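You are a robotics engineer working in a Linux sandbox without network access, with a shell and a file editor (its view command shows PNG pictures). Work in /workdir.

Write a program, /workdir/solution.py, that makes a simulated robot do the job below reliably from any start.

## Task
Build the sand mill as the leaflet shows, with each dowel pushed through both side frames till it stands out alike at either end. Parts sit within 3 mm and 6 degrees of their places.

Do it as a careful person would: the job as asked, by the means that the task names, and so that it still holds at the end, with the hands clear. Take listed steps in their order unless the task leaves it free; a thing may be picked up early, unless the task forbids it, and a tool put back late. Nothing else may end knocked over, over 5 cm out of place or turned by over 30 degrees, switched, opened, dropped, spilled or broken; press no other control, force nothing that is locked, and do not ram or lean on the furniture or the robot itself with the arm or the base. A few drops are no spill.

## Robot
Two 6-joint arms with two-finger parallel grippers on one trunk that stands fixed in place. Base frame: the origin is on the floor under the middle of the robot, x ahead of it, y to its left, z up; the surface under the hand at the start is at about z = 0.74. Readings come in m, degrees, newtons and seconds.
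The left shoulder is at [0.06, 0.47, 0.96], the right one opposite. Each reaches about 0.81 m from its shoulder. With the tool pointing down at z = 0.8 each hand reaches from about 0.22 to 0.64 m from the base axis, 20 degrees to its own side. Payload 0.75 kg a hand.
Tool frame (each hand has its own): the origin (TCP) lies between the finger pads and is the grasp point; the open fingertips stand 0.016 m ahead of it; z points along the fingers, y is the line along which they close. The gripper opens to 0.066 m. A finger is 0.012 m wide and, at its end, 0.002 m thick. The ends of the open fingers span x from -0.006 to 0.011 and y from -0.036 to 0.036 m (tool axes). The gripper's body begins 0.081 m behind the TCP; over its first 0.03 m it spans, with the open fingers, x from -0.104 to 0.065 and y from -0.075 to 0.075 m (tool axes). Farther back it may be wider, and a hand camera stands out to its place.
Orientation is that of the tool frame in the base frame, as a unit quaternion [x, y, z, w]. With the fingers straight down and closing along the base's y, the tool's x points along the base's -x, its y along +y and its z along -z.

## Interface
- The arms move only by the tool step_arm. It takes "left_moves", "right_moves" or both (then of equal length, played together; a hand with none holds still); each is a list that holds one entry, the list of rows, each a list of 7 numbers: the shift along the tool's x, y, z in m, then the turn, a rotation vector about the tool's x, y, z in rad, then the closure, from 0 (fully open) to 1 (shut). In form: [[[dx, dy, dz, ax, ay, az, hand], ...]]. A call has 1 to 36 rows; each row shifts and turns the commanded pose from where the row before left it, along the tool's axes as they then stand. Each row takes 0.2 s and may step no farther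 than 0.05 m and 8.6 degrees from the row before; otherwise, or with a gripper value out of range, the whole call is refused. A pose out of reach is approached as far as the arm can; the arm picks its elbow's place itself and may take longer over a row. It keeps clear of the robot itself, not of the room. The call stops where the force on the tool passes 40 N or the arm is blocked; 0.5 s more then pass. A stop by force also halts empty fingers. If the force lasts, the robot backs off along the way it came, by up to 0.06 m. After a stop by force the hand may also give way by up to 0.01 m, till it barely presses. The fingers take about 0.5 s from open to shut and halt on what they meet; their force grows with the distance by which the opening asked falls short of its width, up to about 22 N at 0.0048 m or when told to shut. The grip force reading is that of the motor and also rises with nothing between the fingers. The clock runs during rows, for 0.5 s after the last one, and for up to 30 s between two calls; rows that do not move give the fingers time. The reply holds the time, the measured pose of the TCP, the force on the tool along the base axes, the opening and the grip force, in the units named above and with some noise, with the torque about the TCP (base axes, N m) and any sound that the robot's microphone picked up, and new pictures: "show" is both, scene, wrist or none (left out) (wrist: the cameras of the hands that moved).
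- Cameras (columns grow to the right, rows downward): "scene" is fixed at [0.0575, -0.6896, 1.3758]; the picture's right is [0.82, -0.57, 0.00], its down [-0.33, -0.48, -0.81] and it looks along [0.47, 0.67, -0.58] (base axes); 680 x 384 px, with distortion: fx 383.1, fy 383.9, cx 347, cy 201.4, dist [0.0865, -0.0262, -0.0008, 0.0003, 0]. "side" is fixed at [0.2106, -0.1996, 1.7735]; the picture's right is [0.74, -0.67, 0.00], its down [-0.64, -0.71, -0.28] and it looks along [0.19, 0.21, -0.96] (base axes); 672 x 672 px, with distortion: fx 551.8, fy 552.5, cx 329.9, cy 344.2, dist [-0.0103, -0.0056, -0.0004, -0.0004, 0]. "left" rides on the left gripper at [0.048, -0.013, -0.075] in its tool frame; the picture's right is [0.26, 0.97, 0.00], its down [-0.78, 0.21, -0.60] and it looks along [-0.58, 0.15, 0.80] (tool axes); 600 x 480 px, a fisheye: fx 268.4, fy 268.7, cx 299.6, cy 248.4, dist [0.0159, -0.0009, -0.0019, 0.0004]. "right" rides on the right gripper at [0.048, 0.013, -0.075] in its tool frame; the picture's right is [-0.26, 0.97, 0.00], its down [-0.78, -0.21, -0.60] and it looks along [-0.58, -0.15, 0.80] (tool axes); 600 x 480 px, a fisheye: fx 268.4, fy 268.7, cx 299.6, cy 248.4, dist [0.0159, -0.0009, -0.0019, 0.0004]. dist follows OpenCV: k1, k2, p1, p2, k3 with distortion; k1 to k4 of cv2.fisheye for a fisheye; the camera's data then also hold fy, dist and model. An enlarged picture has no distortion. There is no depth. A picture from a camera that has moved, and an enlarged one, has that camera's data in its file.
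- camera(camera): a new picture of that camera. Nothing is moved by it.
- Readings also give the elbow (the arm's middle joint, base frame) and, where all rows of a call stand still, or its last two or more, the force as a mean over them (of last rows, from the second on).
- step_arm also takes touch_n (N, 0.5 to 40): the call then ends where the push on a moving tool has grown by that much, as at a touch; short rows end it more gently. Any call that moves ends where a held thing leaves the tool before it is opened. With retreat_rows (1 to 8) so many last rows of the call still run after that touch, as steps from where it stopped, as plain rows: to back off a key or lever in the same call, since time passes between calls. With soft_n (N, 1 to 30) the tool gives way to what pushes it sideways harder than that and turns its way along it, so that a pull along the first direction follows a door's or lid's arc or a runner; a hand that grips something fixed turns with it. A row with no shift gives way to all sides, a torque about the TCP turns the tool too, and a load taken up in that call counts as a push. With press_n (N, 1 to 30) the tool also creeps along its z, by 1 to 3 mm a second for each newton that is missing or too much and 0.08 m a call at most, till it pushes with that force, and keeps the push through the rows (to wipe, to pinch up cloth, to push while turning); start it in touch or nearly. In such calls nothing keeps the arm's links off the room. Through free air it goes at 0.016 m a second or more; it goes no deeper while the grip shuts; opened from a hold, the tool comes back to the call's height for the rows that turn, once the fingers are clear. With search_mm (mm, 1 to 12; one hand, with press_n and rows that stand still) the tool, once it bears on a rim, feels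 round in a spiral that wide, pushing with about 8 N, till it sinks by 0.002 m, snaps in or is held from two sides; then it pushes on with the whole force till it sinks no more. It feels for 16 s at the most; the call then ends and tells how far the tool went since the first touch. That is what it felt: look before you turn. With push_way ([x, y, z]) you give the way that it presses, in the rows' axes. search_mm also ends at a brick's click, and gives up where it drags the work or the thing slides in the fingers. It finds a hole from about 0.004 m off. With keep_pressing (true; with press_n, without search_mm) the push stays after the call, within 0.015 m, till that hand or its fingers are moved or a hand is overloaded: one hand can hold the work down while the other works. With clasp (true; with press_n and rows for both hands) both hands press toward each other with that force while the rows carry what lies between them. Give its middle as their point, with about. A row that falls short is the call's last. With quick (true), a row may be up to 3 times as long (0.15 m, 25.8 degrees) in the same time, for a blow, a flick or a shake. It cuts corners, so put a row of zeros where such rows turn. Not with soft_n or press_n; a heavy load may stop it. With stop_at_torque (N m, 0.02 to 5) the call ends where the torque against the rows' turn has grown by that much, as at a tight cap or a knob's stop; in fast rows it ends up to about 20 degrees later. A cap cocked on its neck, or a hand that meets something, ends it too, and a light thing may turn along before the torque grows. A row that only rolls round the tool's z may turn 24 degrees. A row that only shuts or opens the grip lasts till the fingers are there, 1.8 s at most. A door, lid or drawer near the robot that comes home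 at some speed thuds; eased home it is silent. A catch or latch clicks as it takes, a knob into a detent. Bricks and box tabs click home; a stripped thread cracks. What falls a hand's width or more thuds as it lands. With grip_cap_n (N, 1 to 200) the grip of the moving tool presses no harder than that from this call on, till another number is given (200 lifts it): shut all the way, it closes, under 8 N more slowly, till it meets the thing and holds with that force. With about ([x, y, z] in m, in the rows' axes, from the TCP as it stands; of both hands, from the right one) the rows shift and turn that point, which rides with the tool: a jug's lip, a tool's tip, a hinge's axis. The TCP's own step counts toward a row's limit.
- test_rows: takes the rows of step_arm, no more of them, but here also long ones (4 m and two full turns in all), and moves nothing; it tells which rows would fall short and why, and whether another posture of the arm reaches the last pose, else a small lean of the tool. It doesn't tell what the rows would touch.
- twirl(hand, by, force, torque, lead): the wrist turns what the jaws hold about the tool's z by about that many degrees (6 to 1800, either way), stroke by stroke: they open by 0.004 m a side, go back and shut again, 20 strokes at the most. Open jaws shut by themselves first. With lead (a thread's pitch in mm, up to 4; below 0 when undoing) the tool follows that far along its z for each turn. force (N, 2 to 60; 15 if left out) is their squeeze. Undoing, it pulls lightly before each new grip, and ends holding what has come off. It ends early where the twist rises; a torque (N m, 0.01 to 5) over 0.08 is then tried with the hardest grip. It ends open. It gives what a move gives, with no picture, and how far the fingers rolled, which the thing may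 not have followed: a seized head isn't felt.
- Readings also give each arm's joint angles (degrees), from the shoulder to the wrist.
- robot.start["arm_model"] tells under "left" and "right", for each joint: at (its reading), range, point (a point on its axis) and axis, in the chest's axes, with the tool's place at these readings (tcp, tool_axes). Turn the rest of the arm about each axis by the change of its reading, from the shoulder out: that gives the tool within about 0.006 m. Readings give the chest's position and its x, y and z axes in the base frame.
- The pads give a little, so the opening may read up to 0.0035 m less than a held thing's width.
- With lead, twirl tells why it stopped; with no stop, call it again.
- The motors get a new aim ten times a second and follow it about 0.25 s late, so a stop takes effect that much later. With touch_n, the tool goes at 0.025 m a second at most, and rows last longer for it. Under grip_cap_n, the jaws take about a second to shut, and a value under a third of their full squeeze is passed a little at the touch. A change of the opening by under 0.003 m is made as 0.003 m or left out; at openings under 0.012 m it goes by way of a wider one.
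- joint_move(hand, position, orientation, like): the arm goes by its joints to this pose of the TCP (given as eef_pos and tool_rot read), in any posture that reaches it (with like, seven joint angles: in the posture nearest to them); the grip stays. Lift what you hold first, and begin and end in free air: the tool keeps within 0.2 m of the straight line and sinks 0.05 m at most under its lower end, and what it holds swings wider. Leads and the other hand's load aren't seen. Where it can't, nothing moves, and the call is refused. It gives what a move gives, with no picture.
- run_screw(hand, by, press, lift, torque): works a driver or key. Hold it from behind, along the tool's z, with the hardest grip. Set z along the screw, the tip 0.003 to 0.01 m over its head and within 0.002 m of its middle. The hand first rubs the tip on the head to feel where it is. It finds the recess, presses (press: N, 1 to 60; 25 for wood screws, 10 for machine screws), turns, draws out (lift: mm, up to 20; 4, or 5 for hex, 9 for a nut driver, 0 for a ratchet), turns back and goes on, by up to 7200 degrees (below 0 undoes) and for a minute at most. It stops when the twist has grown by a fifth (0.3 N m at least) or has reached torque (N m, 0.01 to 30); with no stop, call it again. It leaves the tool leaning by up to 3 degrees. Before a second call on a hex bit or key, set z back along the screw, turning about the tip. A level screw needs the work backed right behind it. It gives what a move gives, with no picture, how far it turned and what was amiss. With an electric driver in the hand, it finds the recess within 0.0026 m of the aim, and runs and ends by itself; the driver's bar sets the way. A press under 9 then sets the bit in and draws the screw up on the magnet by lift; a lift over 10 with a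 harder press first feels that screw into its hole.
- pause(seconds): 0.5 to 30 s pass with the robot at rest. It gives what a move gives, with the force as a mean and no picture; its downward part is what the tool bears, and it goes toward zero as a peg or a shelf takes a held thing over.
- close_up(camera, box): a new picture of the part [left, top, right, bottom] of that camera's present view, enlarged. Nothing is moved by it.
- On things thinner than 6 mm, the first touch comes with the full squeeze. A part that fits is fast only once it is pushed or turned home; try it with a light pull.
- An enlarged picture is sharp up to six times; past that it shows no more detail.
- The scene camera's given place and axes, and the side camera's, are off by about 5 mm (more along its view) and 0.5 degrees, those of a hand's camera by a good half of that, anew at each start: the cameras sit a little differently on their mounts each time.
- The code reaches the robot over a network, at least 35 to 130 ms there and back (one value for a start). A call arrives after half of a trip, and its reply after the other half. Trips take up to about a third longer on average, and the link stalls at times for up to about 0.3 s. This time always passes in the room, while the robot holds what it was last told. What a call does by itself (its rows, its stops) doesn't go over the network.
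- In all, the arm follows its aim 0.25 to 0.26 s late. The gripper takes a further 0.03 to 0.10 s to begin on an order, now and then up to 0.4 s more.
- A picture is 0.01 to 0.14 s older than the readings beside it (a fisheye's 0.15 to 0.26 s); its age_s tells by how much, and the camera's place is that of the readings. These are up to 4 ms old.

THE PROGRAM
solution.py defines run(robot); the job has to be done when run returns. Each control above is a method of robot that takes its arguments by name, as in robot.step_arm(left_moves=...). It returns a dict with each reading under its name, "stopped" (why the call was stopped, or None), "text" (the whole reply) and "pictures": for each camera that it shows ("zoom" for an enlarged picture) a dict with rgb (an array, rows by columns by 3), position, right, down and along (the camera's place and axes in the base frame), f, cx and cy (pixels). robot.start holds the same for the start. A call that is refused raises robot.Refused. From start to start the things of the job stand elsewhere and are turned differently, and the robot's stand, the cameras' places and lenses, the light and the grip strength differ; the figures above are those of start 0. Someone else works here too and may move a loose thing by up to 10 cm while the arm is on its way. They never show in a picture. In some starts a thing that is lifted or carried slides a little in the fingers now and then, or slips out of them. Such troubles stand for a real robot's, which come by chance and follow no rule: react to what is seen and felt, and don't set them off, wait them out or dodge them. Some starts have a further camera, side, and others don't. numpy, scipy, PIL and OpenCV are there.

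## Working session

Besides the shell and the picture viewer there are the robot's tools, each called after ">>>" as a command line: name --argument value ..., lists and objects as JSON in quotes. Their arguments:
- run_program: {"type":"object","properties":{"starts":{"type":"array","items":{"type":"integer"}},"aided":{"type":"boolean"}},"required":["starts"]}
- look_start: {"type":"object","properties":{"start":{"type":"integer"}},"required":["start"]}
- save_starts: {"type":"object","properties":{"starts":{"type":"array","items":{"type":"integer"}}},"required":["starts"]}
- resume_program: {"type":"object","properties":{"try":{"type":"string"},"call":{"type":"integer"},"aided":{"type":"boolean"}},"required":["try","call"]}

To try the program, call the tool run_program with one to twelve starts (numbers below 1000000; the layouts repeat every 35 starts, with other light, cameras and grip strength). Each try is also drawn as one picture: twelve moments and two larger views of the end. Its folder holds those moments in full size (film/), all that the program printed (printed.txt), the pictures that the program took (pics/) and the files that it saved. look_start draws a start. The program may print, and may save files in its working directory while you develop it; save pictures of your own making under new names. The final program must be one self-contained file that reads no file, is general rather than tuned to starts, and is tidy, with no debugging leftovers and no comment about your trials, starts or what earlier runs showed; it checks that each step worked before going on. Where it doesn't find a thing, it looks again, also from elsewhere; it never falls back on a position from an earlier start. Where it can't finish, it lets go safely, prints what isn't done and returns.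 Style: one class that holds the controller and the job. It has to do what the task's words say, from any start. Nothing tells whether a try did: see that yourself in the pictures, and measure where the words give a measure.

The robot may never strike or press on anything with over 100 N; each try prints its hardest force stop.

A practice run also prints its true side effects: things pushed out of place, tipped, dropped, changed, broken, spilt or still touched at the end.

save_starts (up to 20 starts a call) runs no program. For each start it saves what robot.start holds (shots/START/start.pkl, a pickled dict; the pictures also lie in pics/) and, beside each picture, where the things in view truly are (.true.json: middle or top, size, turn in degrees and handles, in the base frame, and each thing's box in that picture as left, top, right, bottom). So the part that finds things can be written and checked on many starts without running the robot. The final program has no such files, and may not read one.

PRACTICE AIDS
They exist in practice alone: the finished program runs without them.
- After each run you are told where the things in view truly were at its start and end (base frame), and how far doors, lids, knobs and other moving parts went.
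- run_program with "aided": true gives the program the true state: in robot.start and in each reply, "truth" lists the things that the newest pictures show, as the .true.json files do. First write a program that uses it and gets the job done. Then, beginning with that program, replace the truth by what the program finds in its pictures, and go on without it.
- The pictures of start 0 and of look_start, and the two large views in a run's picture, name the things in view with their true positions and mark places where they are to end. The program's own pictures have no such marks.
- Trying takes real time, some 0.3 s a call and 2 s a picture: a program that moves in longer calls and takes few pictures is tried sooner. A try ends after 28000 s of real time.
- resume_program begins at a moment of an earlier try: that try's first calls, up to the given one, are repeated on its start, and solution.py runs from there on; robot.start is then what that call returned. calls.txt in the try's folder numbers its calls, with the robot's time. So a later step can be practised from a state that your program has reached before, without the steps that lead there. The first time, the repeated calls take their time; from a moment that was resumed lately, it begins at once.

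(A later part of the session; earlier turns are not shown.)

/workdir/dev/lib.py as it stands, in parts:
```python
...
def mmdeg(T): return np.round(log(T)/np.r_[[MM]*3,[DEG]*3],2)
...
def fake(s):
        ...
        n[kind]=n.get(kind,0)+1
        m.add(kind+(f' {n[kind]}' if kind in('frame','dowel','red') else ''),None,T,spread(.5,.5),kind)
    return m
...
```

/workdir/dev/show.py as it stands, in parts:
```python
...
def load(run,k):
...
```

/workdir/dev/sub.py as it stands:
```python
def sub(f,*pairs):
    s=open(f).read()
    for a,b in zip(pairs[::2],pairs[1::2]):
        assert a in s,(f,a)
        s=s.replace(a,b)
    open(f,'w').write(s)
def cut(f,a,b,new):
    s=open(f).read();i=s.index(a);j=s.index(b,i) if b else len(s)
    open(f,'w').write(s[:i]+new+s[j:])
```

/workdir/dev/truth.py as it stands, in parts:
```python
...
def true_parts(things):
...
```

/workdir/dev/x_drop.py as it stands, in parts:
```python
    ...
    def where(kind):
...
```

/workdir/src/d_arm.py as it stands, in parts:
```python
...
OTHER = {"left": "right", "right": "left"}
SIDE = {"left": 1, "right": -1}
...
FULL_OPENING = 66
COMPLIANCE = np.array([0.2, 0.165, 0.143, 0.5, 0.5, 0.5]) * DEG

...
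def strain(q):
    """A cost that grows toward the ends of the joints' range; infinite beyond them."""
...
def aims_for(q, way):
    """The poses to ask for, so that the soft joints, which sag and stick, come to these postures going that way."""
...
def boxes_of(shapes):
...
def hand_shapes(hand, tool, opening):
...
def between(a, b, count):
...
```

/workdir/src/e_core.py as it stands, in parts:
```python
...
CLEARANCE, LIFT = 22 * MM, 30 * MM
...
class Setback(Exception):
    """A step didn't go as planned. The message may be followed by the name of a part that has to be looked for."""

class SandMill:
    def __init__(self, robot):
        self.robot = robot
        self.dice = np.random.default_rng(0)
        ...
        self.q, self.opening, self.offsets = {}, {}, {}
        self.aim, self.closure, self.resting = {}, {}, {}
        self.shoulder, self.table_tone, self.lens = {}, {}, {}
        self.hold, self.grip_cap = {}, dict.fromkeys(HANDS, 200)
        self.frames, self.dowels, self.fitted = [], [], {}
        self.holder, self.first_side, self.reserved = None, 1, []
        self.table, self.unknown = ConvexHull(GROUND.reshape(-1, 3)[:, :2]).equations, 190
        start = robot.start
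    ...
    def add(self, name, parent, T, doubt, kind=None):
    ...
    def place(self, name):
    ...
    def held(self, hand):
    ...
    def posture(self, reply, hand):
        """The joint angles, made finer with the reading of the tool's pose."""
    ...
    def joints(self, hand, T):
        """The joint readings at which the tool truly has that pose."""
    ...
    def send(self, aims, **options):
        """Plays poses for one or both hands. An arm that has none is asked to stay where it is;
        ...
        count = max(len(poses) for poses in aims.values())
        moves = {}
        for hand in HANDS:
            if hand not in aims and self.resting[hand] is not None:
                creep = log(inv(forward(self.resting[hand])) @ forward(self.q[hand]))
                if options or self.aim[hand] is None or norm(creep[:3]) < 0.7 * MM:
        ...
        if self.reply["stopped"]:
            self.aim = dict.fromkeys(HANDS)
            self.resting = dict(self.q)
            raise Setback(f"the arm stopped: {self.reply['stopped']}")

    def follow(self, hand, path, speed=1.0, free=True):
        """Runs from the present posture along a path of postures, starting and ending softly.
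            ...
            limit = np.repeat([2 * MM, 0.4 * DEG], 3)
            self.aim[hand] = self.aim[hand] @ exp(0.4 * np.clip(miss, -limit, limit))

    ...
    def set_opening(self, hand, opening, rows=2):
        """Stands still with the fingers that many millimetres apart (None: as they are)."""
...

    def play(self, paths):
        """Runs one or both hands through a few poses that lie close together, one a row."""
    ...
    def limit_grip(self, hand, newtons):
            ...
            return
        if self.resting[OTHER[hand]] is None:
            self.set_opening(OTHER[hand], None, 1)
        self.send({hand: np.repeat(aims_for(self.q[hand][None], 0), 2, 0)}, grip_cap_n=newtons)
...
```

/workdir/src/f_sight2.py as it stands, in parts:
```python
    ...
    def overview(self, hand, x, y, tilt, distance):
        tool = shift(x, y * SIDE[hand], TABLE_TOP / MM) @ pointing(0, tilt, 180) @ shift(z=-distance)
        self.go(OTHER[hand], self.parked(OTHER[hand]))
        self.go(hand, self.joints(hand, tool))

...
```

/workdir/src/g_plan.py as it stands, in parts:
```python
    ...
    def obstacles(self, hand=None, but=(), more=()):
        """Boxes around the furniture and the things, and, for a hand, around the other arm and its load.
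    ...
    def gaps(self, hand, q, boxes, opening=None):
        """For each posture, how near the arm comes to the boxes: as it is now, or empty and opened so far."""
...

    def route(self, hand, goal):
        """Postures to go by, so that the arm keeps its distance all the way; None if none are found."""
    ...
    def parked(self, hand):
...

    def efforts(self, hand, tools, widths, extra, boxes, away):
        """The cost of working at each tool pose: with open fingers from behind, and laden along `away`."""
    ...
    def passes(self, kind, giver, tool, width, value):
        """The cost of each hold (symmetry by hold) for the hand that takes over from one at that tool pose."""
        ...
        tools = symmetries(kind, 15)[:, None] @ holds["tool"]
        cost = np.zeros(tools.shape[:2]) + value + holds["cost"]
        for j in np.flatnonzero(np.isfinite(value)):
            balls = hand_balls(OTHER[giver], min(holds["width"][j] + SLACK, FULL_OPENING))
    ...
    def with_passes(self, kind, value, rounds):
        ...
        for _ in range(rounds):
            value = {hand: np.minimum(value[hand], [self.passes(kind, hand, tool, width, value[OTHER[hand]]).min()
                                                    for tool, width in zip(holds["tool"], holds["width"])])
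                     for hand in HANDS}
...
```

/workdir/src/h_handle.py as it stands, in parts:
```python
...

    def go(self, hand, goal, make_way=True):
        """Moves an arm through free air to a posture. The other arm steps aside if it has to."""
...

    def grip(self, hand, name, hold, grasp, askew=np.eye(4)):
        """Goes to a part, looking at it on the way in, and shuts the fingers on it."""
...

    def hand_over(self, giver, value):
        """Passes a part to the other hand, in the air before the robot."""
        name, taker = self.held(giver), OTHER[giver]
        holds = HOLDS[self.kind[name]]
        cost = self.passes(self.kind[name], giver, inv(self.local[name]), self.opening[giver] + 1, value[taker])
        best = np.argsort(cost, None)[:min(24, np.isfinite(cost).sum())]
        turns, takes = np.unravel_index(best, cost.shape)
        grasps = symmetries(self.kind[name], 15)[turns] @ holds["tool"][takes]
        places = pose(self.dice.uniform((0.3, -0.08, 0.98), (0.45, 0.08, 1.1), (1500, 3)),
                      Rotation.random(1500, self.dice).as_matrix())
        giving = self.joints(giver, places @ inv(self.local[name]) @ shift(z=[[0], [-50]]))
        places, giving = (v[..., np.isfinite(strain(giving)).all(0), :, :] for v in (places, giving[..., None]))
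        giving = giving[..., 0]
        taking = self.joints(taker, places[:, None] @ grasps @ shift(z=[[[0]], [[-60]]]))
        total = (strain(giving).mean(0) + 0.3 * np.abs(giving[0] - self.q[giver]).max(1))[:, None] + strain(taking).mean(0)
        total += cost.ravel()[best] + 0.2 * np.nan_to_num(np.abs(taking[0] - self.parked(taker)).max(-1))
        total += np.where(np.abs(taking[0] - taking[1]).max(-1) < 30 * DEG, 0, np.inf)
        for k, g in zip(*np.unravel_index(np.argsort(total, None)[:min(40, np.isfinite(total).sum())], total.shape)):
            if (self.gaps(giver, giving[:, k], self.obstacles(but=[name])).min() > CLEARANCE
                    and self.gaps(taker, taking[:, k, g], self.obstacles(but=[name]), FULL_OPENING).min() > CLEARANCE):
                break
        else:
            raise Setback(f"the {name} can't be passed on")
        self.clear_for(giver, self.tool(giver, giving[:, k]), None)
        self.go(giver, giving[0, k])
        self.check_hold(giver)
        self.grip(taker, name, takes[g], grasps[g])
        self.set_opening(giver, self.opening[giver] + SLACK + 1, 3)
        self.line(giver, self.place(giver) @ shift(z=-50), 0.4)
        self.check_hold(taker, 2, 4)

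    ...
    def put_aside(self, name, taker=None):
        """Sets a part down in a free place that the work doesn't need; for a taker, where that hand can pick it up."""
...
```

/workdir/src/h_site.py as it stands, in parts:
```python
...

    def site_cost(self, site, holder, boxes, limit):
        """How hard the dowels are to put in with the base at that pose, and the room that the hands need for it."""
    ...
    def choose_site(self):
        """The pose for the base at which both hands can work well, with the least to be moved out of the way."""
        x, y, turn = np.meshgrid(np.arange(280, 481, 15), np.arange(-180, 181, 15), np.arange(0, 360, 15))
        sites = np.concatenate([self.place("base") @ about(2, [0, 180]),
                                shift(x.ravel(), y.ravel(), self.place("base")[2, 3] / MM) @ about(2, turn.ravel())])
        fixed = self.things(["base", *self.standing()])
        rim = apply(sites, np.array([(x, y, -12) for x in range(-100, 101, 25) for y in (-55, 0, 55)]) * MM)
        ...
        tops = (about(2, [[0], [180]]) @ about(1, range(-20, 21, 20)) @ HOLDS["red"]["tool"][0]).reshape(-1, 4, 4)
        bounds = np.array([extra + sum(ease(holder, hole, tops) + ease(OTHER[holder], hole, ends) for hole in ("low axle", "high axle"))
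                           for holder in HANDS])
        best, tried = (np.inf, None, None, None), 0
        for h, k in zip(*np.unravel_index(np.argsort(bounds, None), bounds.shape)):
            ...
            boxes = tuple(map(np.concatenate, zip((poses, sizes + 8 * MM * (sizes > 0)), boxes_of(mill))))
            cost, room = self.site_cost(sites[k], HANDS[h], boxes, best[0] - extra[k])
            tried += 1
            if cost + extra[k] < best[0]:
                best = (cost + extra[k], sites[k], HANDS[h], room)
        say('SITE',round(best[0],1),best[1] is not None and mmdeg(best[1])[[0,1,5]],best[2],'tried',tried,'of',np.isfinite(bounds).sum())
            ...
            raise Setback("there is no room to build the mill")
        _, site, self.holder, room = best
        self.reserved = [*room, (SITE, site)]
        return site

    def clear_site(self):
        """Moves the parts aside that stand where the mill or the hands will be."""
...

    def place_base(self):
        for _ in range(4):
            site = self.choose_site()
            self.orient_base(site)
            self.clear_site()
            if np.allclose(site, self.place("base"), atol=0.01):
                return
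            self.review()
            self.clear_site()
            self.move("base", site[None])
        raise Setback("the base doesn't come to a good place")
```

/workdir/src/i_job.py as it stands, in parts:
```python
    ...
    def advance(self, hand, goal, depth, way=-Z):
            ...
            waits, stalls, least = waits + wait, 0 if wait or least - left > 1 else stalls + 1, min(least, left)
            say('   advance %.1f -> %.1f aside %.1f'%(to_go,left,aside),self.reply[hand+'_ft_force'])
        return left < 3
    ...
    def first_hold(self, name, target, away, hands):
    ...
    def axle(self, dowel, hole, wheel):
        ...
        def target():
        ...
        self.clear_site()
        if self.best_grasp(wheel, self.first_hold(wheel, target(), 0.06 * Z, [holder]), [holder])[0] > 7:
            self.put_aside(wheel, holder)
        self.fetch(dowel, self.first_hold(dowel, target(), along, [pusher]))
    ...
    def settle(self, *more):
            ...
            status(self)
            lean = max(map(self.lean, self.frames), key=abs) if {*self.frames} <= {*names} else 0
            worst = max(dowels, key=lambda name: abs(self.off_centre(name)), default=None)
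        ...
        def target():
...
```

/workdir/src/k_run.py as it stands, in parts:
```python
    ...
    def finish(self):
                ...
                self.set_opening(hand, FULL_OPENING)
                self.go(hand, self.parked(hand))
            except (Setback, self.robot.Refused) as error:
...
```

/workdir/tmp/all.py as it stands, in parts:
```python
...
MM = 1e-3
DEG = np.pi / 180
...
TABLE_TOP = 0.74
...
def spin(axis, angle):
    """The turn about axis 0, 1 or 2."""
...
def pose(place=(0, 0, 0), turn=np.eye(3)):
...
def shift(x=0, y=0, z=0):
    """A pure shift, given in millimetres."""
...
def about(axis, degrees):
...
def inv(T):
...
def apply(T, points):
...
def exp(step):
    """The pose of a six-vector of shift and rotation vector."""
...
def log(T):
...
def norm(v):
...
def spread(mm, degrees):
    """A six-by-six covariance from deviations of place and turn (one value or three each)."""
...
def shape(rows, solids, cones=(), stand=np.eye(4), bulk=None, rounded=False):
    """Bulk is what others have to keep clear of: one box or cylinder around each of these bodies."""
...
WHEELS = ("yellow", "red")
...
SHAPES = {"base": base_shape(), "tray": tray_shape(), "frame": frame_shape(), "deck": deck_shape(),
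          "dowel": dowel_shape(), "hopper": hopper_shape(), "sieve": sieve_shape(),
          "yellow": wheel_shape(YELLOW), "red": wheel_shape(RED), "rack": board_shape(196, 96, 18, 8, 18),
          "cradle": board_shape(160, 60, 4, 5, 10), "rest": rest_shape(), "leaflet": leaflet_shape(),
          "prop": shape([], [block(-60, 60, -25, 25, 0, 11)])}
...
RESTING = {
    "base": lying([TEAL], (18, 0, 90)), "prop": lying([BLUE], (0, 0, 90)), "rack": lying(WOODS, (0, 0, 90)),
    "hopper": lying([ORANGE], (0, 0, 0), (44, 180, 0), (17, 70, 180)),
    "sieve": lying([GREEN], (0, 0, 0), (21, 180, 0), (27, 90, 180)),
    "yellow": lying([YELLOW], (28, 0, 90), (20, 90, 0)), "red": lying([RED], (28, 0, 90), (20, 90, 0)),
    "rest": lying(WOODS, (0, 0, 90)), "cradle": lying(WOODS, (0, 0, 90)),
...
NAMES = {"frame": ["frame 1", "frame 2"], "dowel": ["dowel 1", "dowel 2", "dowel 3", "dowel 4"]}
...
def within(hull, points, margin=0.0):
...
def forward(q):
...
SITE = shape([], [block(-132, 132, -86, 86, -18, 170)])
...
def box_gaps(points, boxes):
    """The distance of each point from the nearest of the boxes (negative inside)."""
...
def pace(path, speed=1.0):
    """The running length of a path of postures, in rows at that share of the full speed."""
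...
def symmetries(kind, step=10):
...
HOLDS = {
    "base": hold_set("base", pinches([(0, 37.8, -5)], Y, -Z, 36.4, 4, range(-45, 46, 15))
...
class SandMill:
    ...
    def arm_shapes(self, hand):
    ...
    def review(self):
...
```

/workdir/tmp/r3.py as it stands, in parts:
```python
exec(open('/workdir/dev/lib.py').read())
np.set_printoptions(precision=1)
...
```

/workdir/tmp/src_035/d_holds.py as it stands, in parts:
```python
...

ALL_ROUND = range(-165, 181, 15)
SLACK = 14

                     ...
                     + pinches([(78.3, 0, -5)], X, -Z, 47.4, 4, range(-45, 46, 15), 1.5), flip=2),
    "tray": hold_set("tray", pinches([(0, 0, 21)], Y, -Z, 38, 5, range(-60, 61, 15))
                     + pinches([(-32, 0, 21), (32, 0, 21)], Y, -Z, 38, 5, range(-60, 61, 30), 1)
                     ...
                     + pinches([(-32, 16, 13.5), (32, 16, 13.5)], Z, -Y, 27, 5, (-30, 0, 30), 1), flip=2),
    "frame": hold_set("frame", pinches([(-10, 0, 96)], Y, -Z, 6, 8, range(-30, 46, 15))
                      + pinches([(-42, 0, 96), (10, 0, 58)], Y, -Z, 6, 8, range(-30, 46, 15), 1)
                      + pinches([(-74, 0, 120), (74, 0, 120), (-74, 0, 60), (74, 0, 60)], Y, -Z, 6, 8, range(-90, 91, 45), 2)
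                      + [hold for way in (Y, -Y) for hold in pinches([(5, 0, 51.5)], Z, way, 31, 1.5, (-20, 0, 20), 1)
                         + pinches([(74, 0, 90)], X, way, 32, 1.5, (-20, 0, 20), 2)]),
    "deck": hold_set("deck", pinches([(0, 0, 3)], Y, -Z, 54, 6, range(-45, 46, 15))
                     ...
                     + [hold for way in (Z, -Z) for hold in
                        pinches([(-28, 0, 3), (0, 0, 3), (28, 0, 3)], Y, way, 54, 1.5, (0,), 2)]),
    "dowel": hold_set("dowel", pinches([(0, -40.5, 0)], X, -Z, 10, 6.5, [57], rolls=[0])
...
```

View /workdir/tmp/layouts.png

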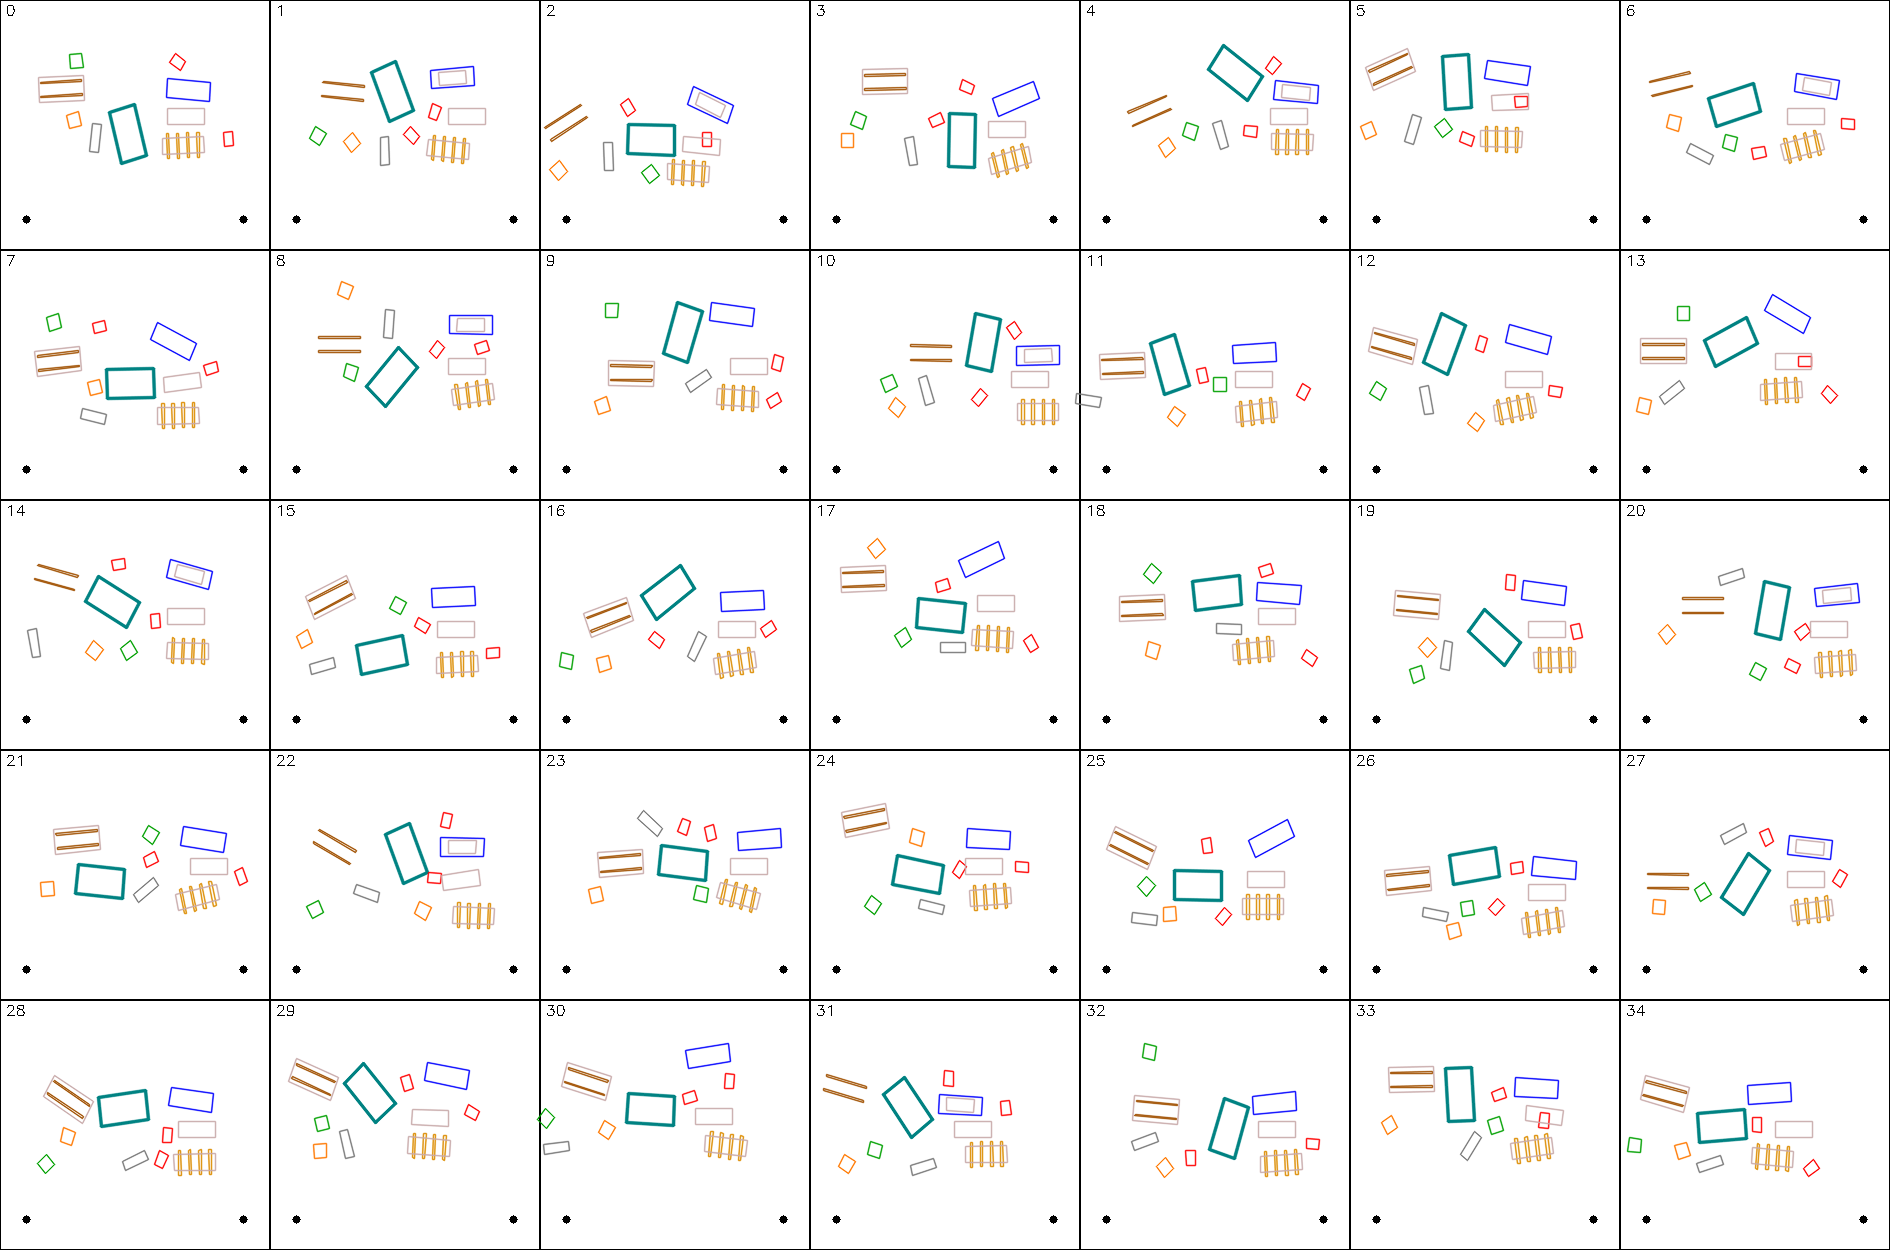

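```bash
cd /workdir && cp -r src src_bak_0700 && cat > tmp/e.py <<'EOF'
exec(open('/workdir/dev/sub.py').read())
f='src/e_core.py'
sub(f,'''        self.aim, self.closure, self.resting = {}, {}, {}
''','''        self.aim, self.closure, self.resting, self.firm = {}, {}, {}, set()
''',
'''        self.holder, self.first_side, self.reserved = None, 1, []
''','''        self.site, self.holder, self.first_side, self.reserved = None, None, 1, []
''',
'''        moves = {}
        for hand in HANDS:
            if hand not in aims and self.resting[hand] is not None:
''','''        moves, self.firm = {}, self.firm - {*aims}
        for hand in (hand for hand in HANDS if hand not in self.firm):
            if hand not in aims and self.resting[hand] is not None:
''',
'''            self.aim = dict.fromkeys(HANDS)
            self.resting = dict(self.q)
''','''            self.aim, self.resting, self.firm = dict.fromkeys(HANDS), dict(self.q), set()
''',
'''exp(0.4 * np.clip(miss, -limit, limit))''','''exp((0.3 if lengths[-1] > 3 else 0.12) * np.clip(miss, -limit, limit))''',
'''    def play(self, paths):''','''    def stand_firm(self, hand, T):
        """Leaves a hand commanded to that pose, so that it resists a push instead of settling where it is pushed to."""
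        self.send({hand: aims_for(self.joints(hand, T)[None], 0)})
        self.firm.add(hand)

    def play(self, paths):''',
'''        if self.resting[OTHER[hand]] is None:
''','''        if self.resting[OTHER[hand]] is None and OTHER[hand] not in self.firm:
''',
'''

class SandMill:''','''

class Failure(Exception):
    """The job can't be finished."""


class SandMill:''')

f='src/g_plan.py'
cut(f,'    def route(self','    def efforts(','''    def risk(self, points):
        """What it would cost if a load slipped at these points: from high up, by the table's edge, or onto the mill."""
        edge = (points[..., :2] @ self.table[:, :2].T + self.table[:, 2]).max(-1)
        risk = 4 * np.clip(1 + edge / 0.1, 0, 2) ** 2 + np.maximum(points[..., 2] - TABLE_TOP, 0) / 0.12
        if self.fitted:
            beside = (np.abs(apply(inv(self.place("base")), points)[..., :2]) - [0.1, 0.055]).max(-1)
            risk += 3 * np.clip(1 - beside / 0.05, 0, 1)
        return risk

    def load_risk(self, hand, q):
        name = self.held(hand)
        if name is None:
            return np.zeros(q.shape[:-1])
        return self.risk(apply(self.tool(hand, q) @ self.local[name], SHAPES[self.kind[name]]["points"].mean(0)))

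    def waypoints(self, hand, ends, count):
        """Postures that a way between two might lead by: near either one, or somewhere between them."""
        tools = self.tool(hand, ends)
        up, back = np.array([(25, 0), (50, 0), (90, 0), (150, 0), (0, 50), (50, 70)]).T[..., None]
        near = (shift(z=up) @ tools @ shift(z=-back)).reshape(-1, 4, 4)
        share = np.clip(self.dice.uniform(-0.4, 1.4, (2, count, 1)), 0, 1)
        mixed = ends[0] + share[0] * (ends[1] - ends[0])
        mixed += self.dice.normal(0, 1, (count, 6)) * self.dice.uniform(0, 1, (count, 1)) * [20, 10, 15, 15, 15, 30] * DEG
        places = tools[0, :3, 3] + share[1] * (tools[1] - tools[0])[:3, 3] + self.dice.normal(0, 0.06, (count, 3)) * [1, 1, 0]
        places[:, 2] += self.dice.uniform(0, 0.25, count)
        turned = pose(places, self.tool(hand, mixed)[:, :3, :3])
        mixed[:, 1] -= self.dice.uniform(5, 50, count) * DEG
        nodes = np.vstack([self.joints(hand, np.concatenate([near, turned])), mixed[:count // 2], PARKED[hand]])
        return nodes[np.isfinite(strain(nodes))]

    def route(self, hand, goal, rounds=3):
        """Postures to go by, so that the arm keeps its distance all the way; None if none are found.
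        Close to either end it may be as near to things as it is there."""
        boxes, ends = self.obstacles(hand), np.array([self.q[hand], goal])
        tools, room = self.tool(hand, ends), self.gaps(hand, ends, boxes)

        def clear(q):
            apart = norm((self.tool(hand, q)[:, None] - tools)[..., :3, :] @ [0.05, 0.05, 0.05, 1])
            return self.gaps(hand, q, boxes) > (room - 2 * MM + slope * apart).min(1).clip(max=clearance)

        for count, slope, clearance in ((70, 0.15, CLEARANCE), (140, 0.08, 18 * MM), (220, 0.03, 14 * MM))[:rounds]:
            nodes = self.waypoints(hand, ends, count)
            nodes = np.vstack([ends, nodes[clear(nodes)]])
            lengths = (np.abs(nodes - nodes[:, None]) * [3, 3, 2, 1, 1, 1]).max(-1) + 0.5
            risk = self.load_risk(hand, (nodes + nodes[:, None]) / 2)
            costs = lengths * (1 + risk + (risk.diagonal() + risk.diagonal()[:, None]) / 2)
            checked = set()
            for _ in range(3 * count):
                distances, before = dijkstra(costs, indices=1, return_predecessors=True)
                if np.isinf(distances[0]):
                    break
                stops = [0]
                while stops[-1] != 1:
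                    stops.append(before[stops[-1]])
                legs = {*zip(stops, stops[1:])} - checked
                blocked = [(a, b) for a, b in legs if not clear(between(nodes[a], nodes[b], int(lengths[a, b] * 12))).all()]
                if not blocked:
                    return nodes[stops[1:]]
                checked |= legs - {*blocked}
                for a, b in blocked:
                    costs[a, b] = costs[b, a] = np.inf
        return None

''')
sub(f,'''        cost = np.zeros(tools.shape[:2]) + value + holds["cost"]
''','''        cost = np.zeros(tools.shape[:2]) + value + holds["cost"] / 2
''',
'''[self.passes(kind, hand, tool, width, value[OTHER[hand]]).min()
                                                    for tool, width in zip(holds["tool"], holds["width"])])''',
'''holds["cost"] + [self.passes(kind, hand, tool, width, value[OTHER[hand]]).min()
                                                                    for tool, width in zip(holds["tool"], holds["width"])])''')
sub('src/d_arm.py','''COMPLIANCE =''','''PARKED = {hand: np.array([15 * SIDE[hand], -45, 115, 0, 75, 0]) * DEG for hand in HANDS}
COMPLIANCE =''')

f='src/h_handle.py'
cut(f,'    def go(self','    def grip(','''    def travel(self, hand, stops):
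        for stop in stops:
            path = between(self.q[hand], stop, 16)
            narrow = self.gaps(hand, path, self.obstacles(hand)).min() < 0.7 * CLEARANCE
            self.follow(hand, path[1:], 0.5 if narrow else 1)

    def go(self, hand, goal, make_way=True):
        """Moves an arm through free air to a posture. The other arm steps aside if it has to."""
        if np.allclose(goal, self.q[hand], atol=0.7 * DEG):
            return
        stops = self.route(hand, goal, 1 if make_way else 3)
        if stops is None and make_way:
            self.step_aside(OTHER[hand], hand_shapes(hand, self.tool(hand, goal), FULL_OPENING))
            stops = self.route(hand, goal)
        if stops is None:
            raise Setback(f"the {hand} arm finds no way")
        self.travel(hand, stops)

    def step_aside(self, hand, keep_clear=()):
        """Takes an arm out of the other's way. A load stays over the table, on the arm's own side."""
        if not self.held(hand):
            return self.go(hand, PARKED[hand], False)
        places = self.dice.uniform((0.25, 0.15, 0.82), (0.55, 0.55, 1.05), (600, 3)) * [1, SIDE[hand], 1]
        q = self.joints(hand, pose(places, spin(2, self.dice.normal(0, 0.6, 600)) @ self.place(hand)[:3, :3]))
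        q = q[np.isfinite(strain(q))]
        gap = self.gaps(hand, q, self.obstacles(hand, more=keep_clear))
        cost = strain(q) + self.load_risk(hand, q) + 0.5 * np.abs(q - self.q[hand]).max(1) - 50 * gap
        cost -= 8 * SIDE[hand] * self.tool(hand, q)[:, 1, 3]
        self.go(hand, q[cost.argmin()], False)

    def clear_for(self, hand, tools, opening):
        """Has the other arm step aside if it is near these poses of the tool."""
        other = OTHER[hand]
        if self.gaps(hand, self.joints(hand, tools), boxes_of(self.arm_shapes(other)), opening).min() < 1.5 * CLEARANCE:
            self.step_aside(other, [shape for tool in tools for shape in hand_shapes(hand, tool, FULL_OPENING)])

    def watch(self, hand, focus, names, keep_clear=()):
        """Brings a hand to where it sees these parts well. False if it finds no such place."""
        if self.closure[hand] and not self.held(hand):
            self.set_opening(hand, FULL_OPENING)
        for k, q in enumerate(self.viewpoints(hand, focus, names, keep_clear)[:5]):
            stops = [] if np.allclose(q, self.q[hand], atol=0.7 * DEG) else self.route(hand, q, 1 + k // 2)
            if stops is not None:
                self.travel(hand, stops)
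                return True
        return False

''')
cut(f,'    def hand_over(','        self.clear_for(giver, self.tool','''    def hand_over(self, giver, value):
        """Passes a part to the other hand, in the air over the table."""
        name, taker = self.held(giver), OTHER[giver]
        kind, boxes = self.kind[name], self.obstacles(but=[name])
        cost = self.passes(kind, giver, inv(self.local[name]), self.opening[giver] + 1, value[taker])
        best = np.argsort(cost, None)[:min(24, np.isfinite(cost).sum())]
        turns, takes = np.unravel_index(best, cost.shape)
        grasps = symmetries(kind, 15)[turns] @ HOLDS[kind]["tool"][takes]
        places = pose(self.dice.uniform((0.26, -0.25, 0.8), (0.55, 0.25, 1.1), (12000, 3)),
                      Rotation.random(12000, self.dice).as_matrix())
        giving = self.joints(giver, places @ inv(self.local[name]) @ shift(z=[[0], [-50]]))
        ease = strain(giving).mean(0) + 0.3 * np.nan_to_num(np.abs(giving[0] - self.q[giver]).max(1))
        some = np.argsort(ease)[:min(2000, np.isfinite(ease).sum())]
        places, giving = places[some], giving[:, some]
        taking = self.joints(taker, places[:, None] @ grasps @ shift(z=[[[0]], [[-60]]]))
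        total = (ease[some] + 0.8 * self.load_risk(giver, giving[0]))[:, None] + strain(taking).mean(0) + cost.ravel()[best]
        total += 0.2 * np.nan_to_num(np.abs(taking[0] - PARKED[taker]).max(-1))
        total += np.where(np.abs(taking[0] - taking[1]).max(-1) < 30 * DEG, 0, np.inf)
        order = np.argsort(total, None)[:min(3000, np.isfinite(total).sum())]
        for first in range(0, len(order), 100):
            k, g = np.unravel_index(order[first:first + 100], total.shape)
            gap = np.minimum(self.gaps(giver, giving[:, k], boxes), self.gaps(taker, taking[:, k, g], boxes, FULL_OPENING))
            clear = np.flatnonzero(gap.min(0) > 1.3 * CLEARANCE)
            if len(clear):
                k, g = k[clear[0]], g[clear[0]]
                break
        else:
            self.put_aside(name)
            raise Setback(f"the {name} can't be passed on")
''')
sub('src/f_sight2.py','''        self.go(OTHER[hand], self.parked(OTHER[hand]))
''','''        self.step_aside(OTHER[hand])
''')
sub('src/k_run.py','self.go(hand, self.parked(hand))','self.go(hand, PARKED[hand])')
EOF
python3 tmp/e.py && grep -n "parked" src/*.py; cat tools_layout.py | head -30
```

```text
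import json,glob,pickle,numpy as np,cv2
def things(s):
    th={}
    for f in glob.glob(f'shots/{s}/pics/*.true.json'):
        for t in json.load(open(f))['things']:
            th.setdefault((t['name'],tuple(t['centre'])),t)
    return list(th.values())
if __name__=='__main__':
    col={'mill base':(130,130,0),'catch tray':(120,120,120),'side frame':(0,80,160),'paddle wheel':(0,0,255),'dowel':(0,140,220),'top deck':(255,0,0),'sand hopper':(0,120,255),'sand sieve':(0,160,0)}
    W=np.full((5*250,7*270,3),255,np.uint8)
    names=set()
    for s in range(35):
        ox,oy=(s%7)*270,(s//7)*250
        def P(x,y): return (int(ox+135-y*230),int(oy+235-x*260))
        cv2.rectangle(W,(ox,oy),(ox+269,oy+249),(0,0,0),1)
        cv2.putText(W,str(s),(ox+5,oy+15),0,0.5,(0,0,0))
        for y in(.47,-.47): cv2.circle(W,P(.06,y),4,(0,0,0),-1)
        for t in things(s):
            names.add((t['name'],tuple(t['size'])))
            a=np.radians(t['yaw']);R=np.array([[np.cos(a),-np.sin(a)],[np.sin(a),np.cos(a)]])
            pts=[np.array(t['centre'][:2])+R@np.array([i*t['size'][0]/2,j*t['size'][1]/2]) for i,j in((1,1),(1,-1),(-1,-1),(-1,1))]
            cv2.polylines(W,[np.array([P(*p) for p in pts])],True,col.get(t['name'],(170,170,200)),2 if t['name']=='mill base' else 1,cv2.LINE_AA)
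    cv2.imwrite('tmp/layouts.png',W)
    print(names)
    for s in range(35):
        print(s,[(t['centre'],t['yaw']) for t in things(s) if t['name']=='mill base'],[(t['centre'],t['yaw'],t['tilt']) for t in things(s) if t['name']=='paddle wheel'],[(t['centre'],t['yaw']) for t in things(s) if t['name']=='side frame'])
```

```bash
cd /workdir && export OMP_NUM_THREADS=1 OPENBLAS_NUM_THREADS=1 && python3 -c "
from tools_layout import things
for s in (0,3,9,32,2): print([ (t['centre'],t['size'],t['yaw'],t.get('tilt')) for t in things(s) if t['name']=='leaflet'])
"; grep -h -E "FOUND leaflet|TABLE" runs/036_start*/log.txt; grep -h "SITE" runs/036_start*/log.txt
```

```text
[]
[]
[]
[]
[]
[20 33s] TABLE [ 0.25 -0.59  0.74] [1.   0.7  0.74]
[20 33s] FOUND leaflet [743.4 101.3 753.6  -0.3   1.3  -2.6] 18.4
[377 664s] TABLE [ 0.25 -0.6   0.74] [1.   0.69 0.74]
[393 707s] TABLE [ 0.25 -0.6   0.74] [1.   0.7  0.74]
[410 748s] TABLE [ 0.24 -0.6   0.74] [1.   0.7  0.74]
[431 788s] TABLE [ 0.25 -0.6   0.74] [1.   0.69 0.74]
[447 828s] TABLE [ 0.25 -0.6   0.74] [1.   0.7  0.74]
[463 866s] TABLE [ 0.25 -0.6   0.74] [1.   0.7  0.74]
[484 906s] TABLE [ 0.25 -0.6   0.74] [1.   0.7  0.74]
[500 940s] TABLE [ 0.25 -0.6   0.74] [1.   0.7  0.74]
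[518 980s] TABLE [ 0.25 -0.6   0.74] [1.   0.71 0.74]
[21 32s] TABLE [ 0.2  -0.64  0.74] [0.96 0.65 0.74]
[21 32s] FOUND leaflet [670.   64.2 751.9  -0.9   1.7   2.4] 12.3
[20 31s] TABLE [ 0.2  -0.65  0.74] [0.94 0.64 0.74]
[20 31s] FOUND leaflet [599.  -46.3 741.8  -0.1   0.8  -7.2] 9.7
[361 558s] TABLE [ 0.2  -0.65  0.74] [0.94 0.64 0.74]
[379 602s] TABLE [ 0.2  -0.65  0.74] [0.94 0.65 0.74]
[20 30s] TABLE [ 0.25 -0.7   0.74] [1.   0.6  0.74]
[20 30s] FOUND leaflet [755.3 -34.6 744.8   1.3  -0.5  -4. ] 14.4
[20 33s] SITE 2.7 [388.8  30.9  14.8] left tried 4 of 2955
[48 106s] SITE 2.6 [389.7  30.5  14.7] left tried 4 of 2967
[78 163s] SITE 4.0 [389.3  29.6  14.7] left tried 4 of 2986
[21 32s] SITE 4.1 [371.2 -70.7 179.7] right tried 2 of 6027
[20 31s] SITE 3.8 [406.9 -64.4 -18.1] right tried 3 of 4753
[20 30s] SITE 7.1 [370. -60. 165.] right tried 301 of 1306
[60 129s] SITE 5.5 [370. -60.   0.] right tried 301 of 2816
```

```bash
cd /workdir && cat > tmp/e.py <<'EOF'
exec(open('/workdir/dev/sub.py').read())
f='src/h_site.py'
sub(f,'''        sites = np.concatenate([self.place("base") @ about(2, [0, 180]),
                                shift(x.ravel(), y.ravel(), self.place("base")[2, 3] / MM) @ about(2, turn.ravel())])
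''','''        sites = np.concatenate([self.place("base") @ about(2, [0, 180]),
                                shift(x.ravel(), y.ravel(), TABLE_TOP / MM + 18) @ about(2, turn.ravel())])
''',
'''        bounds = np.array([extra + sum(ease(holder, hole, tops) + ease(OTHER[holder], hole, ends) for hole in ("low axle", "high axle"))
                           for holder in HANDS])
''','''        extra = np.array([extra + sum(2 * (not self.at_hand(wheel, holder)) for wheel in WHEELS) for holder in HANDS])
        bounds = extra + [sum(ease(holder, hole, tops) + ease(OTHER[holder], hole, ends) for hole in ("low axle", "high axle"))
                          for holder in HANDS]
''','best[0] - extra[k])','best[0] - extra[h, k])','''            if cost + extra[k] < best[0]:
                best = (cost + extra[k],''','''            if cost + extra[h, k] < best[0]:
                best = (cost + extra[h, k],''',
'''        _, site, self.holder, room = best
        self.reserved = [*room, (SITE, site)]
        return site
''','''        _, self.site, self.holder, room = best
        self.reserved = [*room, (SITE, self.site)]
        self.orient_base(self.site)
''',
'''    def site_cost(''','''    def at_hand(self, wheel, hand):
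        """Whether that hand can pick the wheel up by its discs, as it has to be held in the mill."""
        value = {hand: np.where(np.arange(len(HOLDS[wheel]["cost"])) == 0, 0, np.inf)}
        return self.best_grasp(wheel, value, [hand])[0] < 5

    def site_cost(''')
cut(f,'    def place_base(',None,'''    def place_base(self):
        for _ in range(4):
            if self.parent["base"] is None:
                self.choose_site()
                self.clear_site()
                if np.allclose(self.site, self.place("base"), atol=0.01):
                    return
                self.review()
                self.clear_site()
            x, y, turn = np.array(np.meshgrid((0, -8, 8), (0, -8, 8), (0, -5, 5))).reshape(3, -1)
            self.move("base", self.site @ shift(x, y) @ about(2, turn), 0.3 * (np.abs(x) + np.abs(y) + np.abs(turn)))
        raise Setback("the base doesn't come to a good place")
''')
sub('src/i_job.py','''        if self.best_grasp(wheel, self.first_hold(wheel, target(), 0.06 * Z, [holder]), [holder])[0] > 7:
''','''        if not self.at_hand(wheel, holder):
''','lean = max(map(self.lean, self.frames), key=abs) if {*self.frames} <= {*names} else 0',
'lean = max(map(self.lean, self.frames), key=abs) if {*NAMES["frame"]} <= {*names} else 0')
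sub('src/d_holds.py','''pinches([(5, 0, 51.5)], Z, way, 31, 1.5, (-20, 0, 20), 1)''','''pinches([(5, 0, 51.5)], Z, way, 31, 1.5, (-20, 0, 20), 5)''',
'''pinches([(74, 0, 90)], X, way, 32, 1.5, (-20, 0, 20), 2)''','''pinches([(74, 0, 90)], X, way, 32, 1.5, (-20, 0, 20), 6)''',
'''Y, way, 54, 1.5, (0,), 2)''','''Y, way, 54, 1.5, (0,), 4)''',
'''pinches([(-10, 0, 96)], Y, -Z, 6, 8,''','''pinches([(-10, 0, 90)], Y, -Z, 6, 8,''',
'''pinches([(-42, 0, 96), (10, 0, 58)]''','''pinches([(-42, 0, 92), (10, 0, 52)]''',
'''pinches([(0, 0, 21)], Y, -Z, 38, 5, range(-60, 61, 15))''','''pinches([(0, 0, 19)], Y, -Z, 38, 5, range(-60, 61, 15))''',
'''ALL_ROUND = range(-165, 181, 15)
''','')
EOF
python3 tmp/e.py && cat > dev/dry.py <<'EOF'
"""dry.py LAYOUT.. : the whole job with perfect arms and eyes; env DROP=p drops loads at random"""
import os,sys,traceback,collections
LINES=[]
def say(*a): LINES.append(' '.join(map(str,a)))
exec(open('/workdir/dev/lib.py').read())
np.set_printoptions(precision=1,suppress=True)
def status(m): pass
DROP=float(os.environ.get('DROP',0))
class Robot(FakeRobot):
    class Refused(Exception): pass
    def pause(s,seconds): return None
class Dry(SandMill):
    def init(m,s):
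        m.N=collections.Counter();m.rng=np.random.default_rng(s);m.notes=[];m.width={};n={};m.truth={}
        P=true_parts(layout_things(s%35));kinds=[k for k,_ in P]
        if 'rack' not in kinds:
            F=[T for k,T in P if k=='frame'];P.append(('rack',pose(np.r_[(F[0]+F[1])[:2,3]/2,.74],F[0][:3,:3])))
        if 'prop' not in kinds: P.append(('prop',dict(P)['deck']@shift(z=-12)))
        for kind,T in P:
            n[kind]=n.get(kind,0)+1
            if kind=='red': kind=WHEELS[(n[kind]+s)%2]
            m.add(kind+(f' {n[kind]}' if kind in NAMES else ''),None,T,spread(.5,.5),kind)
        pts=np.vstack([apply(m.place(k),SHAPES[m.kind[k]]['points']) for k in m.kind])
        x0=min(.25,pts[:,0].min()-.015);y0=min(-.58,pts[:,1].min()-.03);y1=max(.58,pts[:,1].max()+.03)
        m.table=ConvexHull([(x,y) for x in(x0,.95) for y in(y0,y1)]).equations;m.unknown=0
        m.add('leaflet',None,shift(pts[:,0].max()/MM+30,m.rng.uniform(-100,100),750),spread(1,1),'leaflet')
        m.reply={h+k:0 for h in HANDS for k in('_ft_force',)}
        for h in HANDS: m.put(h,PARKED[h])
    def put(m,h,q): m.q[h]=q;m.local[h+' arm']=forward(q)
    def take(m,reply):
        if not hasattr(m,'N'): SandMill.take(m,reply)
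    def tick(m,t):
        m.N['t']+=t
        for h in HANDS:
            if m.held(h): m.N['laden']+=t
    def follow(m,hand,path,speed=1.,free=True):
        path=np.vstack([m.q[hand],path]);t=pace(path,speed)[-1]*.2+1.4;m.tick(t);name=m.held(hand)
        if name:
            m.N['risk']+=m.load_risk(hand,path).mean()*t
            c=apply(m.tool(hand,path)@m.local[name],SHAPES[m.kind[name]]['points'].mean(0))
            if not within(m.table,c,0).all(): m.notes.append('off:'+name)
            if t>1.9 and m.rng.random()<DROP and m.N['drops']<5 and 'travel' in [f.name for f in traceback.extract_stack()]:
                k=m.rng.integers(len(path));m.put(hand,path[k]);m.drop(hand,name,c[k])
        m.put(hand,path[-1])
    def drop(m,hand,name,c):
        kind=m.kind[name];ways=RESTING[kind][kind in('frame','deck','dowel'):];ways=ways[:1 if kind=='base' else None]
        i=m.rng.integers(len(ways));m.N['drops']+=1;m.notes.append(f'DROP {name}/{i}')
        for k in range(500):
            T=pose(np.r_[c[:2]+m.rng.normal(0,.02+k*.001,2),TABLE_TOP])@about(2,m.rng.uniform(0,360))@ways[i][0];P=apply(T,SHAPES[kind]['points'])
            if box_gaps(P,boxes_of(m.things([name]))).min()>.004 and within(m.table,P,.01).all(): break
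        m.truth[name]=T;m.opening[hand]=0;raise Setback('the arm stopped: left')
    def find(m,name):
        m.tick(20);m.local[name]=m.truth.pop(name,m.local[name])
    def play(m,paths):
        for h,T in paths.items(): m.put(h,m.joints(h,T[-1]))
    def set_opening(m,hand,opening,rows=2):
        m.tick(.7+.2*rows)
        if opening is not None:
            m.closure[hand]=float(np.clip(1-opening/66,0,1));m.opening[hand]=max(min(opening,66),m.width.get(hand,0)-1 if sys._getframe(1).f_code.co_name=='grip' else 0)
    def grip(m,hand,name,hold,*a):
        m.width[hand]=HOLDS[m.kind[name]]['width'][hold];say('grip',hand,name,hold);m.N['grips']+=1
        if HOLDS[m.kind[name]]['cost'][hold]>=2: m.notes.append(f'{name}#{hold}')
        if m.parent[name] in HANDS: m.notes.append(f'>{name[:2]}{m.place(name)[2,3]/MM-740:.0f}')
        SandMill.grip(m,hand,name,hold,*a)
    def put_aside(m,name,taker=None): m.notes.append('aside:'+name);SandMill.put_aside(m,name,taker)
    def move(m,name,*a):
        if name=='base': m.notes.append('BASE')
        SandMill.move(m,name,*a);m.local[name][2,3]+=.001
    def limit_grip(m,*a): pass
    def stand_firm(m,*a): pass
    def press(m,*a): pass
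    def look(m,hand,*names,**k): m.tick(.3);return [True]*len(names)
    def vagueness(m,name): return 0
    def jostled(m,*a): pass
    def loosen(m,*a): pass
    def learn(m,*a): pass
    def let_go(m,hand,parent,*a,**k):
        name=m.held(hand);SandMill.let_go(m,hand,parent,*a,**k)
        if parent and m.kind[name] not in('dowel',*WHEELS):
            off=log(m.local[name]);m.local[name]=exp(off)
def one(s):
    LINES.clear();t=time.process_time();m=Dry(Robot(pickle.load(open(f'/workdir/shots/{s%35}/start.pkl','rb'))));m.init(s)
    g=globals();g['print']=lambda *a:m.notes.append('!!'+' '.join(map(str,a))[9:]+f'@{len(m.fitted)}')
    try: done=m.build();m.finish()
    except Exception as e: done=traceback.format_exc()[-500:]
    del g['print'];open(f'/workdir/tmp/dry_{s}.txt','w').write('\n'.join(LINES))
    notes=[n for k,n in enumerate(m.notes) if not k or n!=m.notes[k-1]]
    return f"{s} {'ok' if done is True else done} {m.holder and m.holder[0]} {mmdeg(m.place('base'))[[0,1,5]].round().astype(int)} t{m.N['t']:.0f} laden{m.N['laden']:.0f} risk{m.N['risk']:.0f} cpu{time.process_time()-t:.0f} "+' '.join(notes)
if __name__=='__main__':
    from multiprocessing import Pool
    S=[int(a) for a in sys.argv[1:]] or range(35)
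    with Pool(2) as p:
        for r in p.imap(one,S): print(r,flush=True)
EOF
export OMP_NUM_THREADS=1 OPENBLAS_NUM_THREADS=1; time python3 dev/dry.py 0 3
```

```text
0 ok r [355   0   0] t1088 laden813 risk1240 cpu41 BASE >do91 !!the end of the dowel 1 is out of reach@5 >do131 >do227 !!the end of the dowel 3 is out of reach@9 >do117
3 ok r [363 -75 179] t982 laden799 risk1136 cpu45 aside:yellow frame 2#14 frame 1#28 >do121 >do110 >do109 >do159
real	0m46.726s
user	1m26.188s
sys	0m0.688s
```

```bash
cd /workdir && grep -h "TEXT" runs/036_start0/log.txt | grep -v "joints allow" | cut -c1-260 | sort -k4 | uniq -f3 | head -12
```

```text
[60 130s]   TEXT stopped in row 10 (left hand): the held thing left the tool; the commanded pose is now the measured one stopped in row 10 (left hand): the held thing left the tool; the commanded pose is now the measured one
[294 507s]   TEXT stopped in row 13 (left hand): the held thing left the tool; the commanded pose is now the measured one heard: thud | stopped in row 13 (left hand): the held thing left the tool; the commanded pose is now the measured one
[346 606s]   TEXT stopped in row 20 (right hand): the held thing left the tool; the commanded pose is now the measured one heard: thud | stopped in row 20 (right hand): the held thing left the tool; the commanded pose is now the measured one
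[30 76s]   TEXT stopped in row 9 (left hand): the held thing left the tool; the commanded pose is now the measured one stopped in row 9 (left hand): the held thing left the tool; the commanded pose is now the measured one
```

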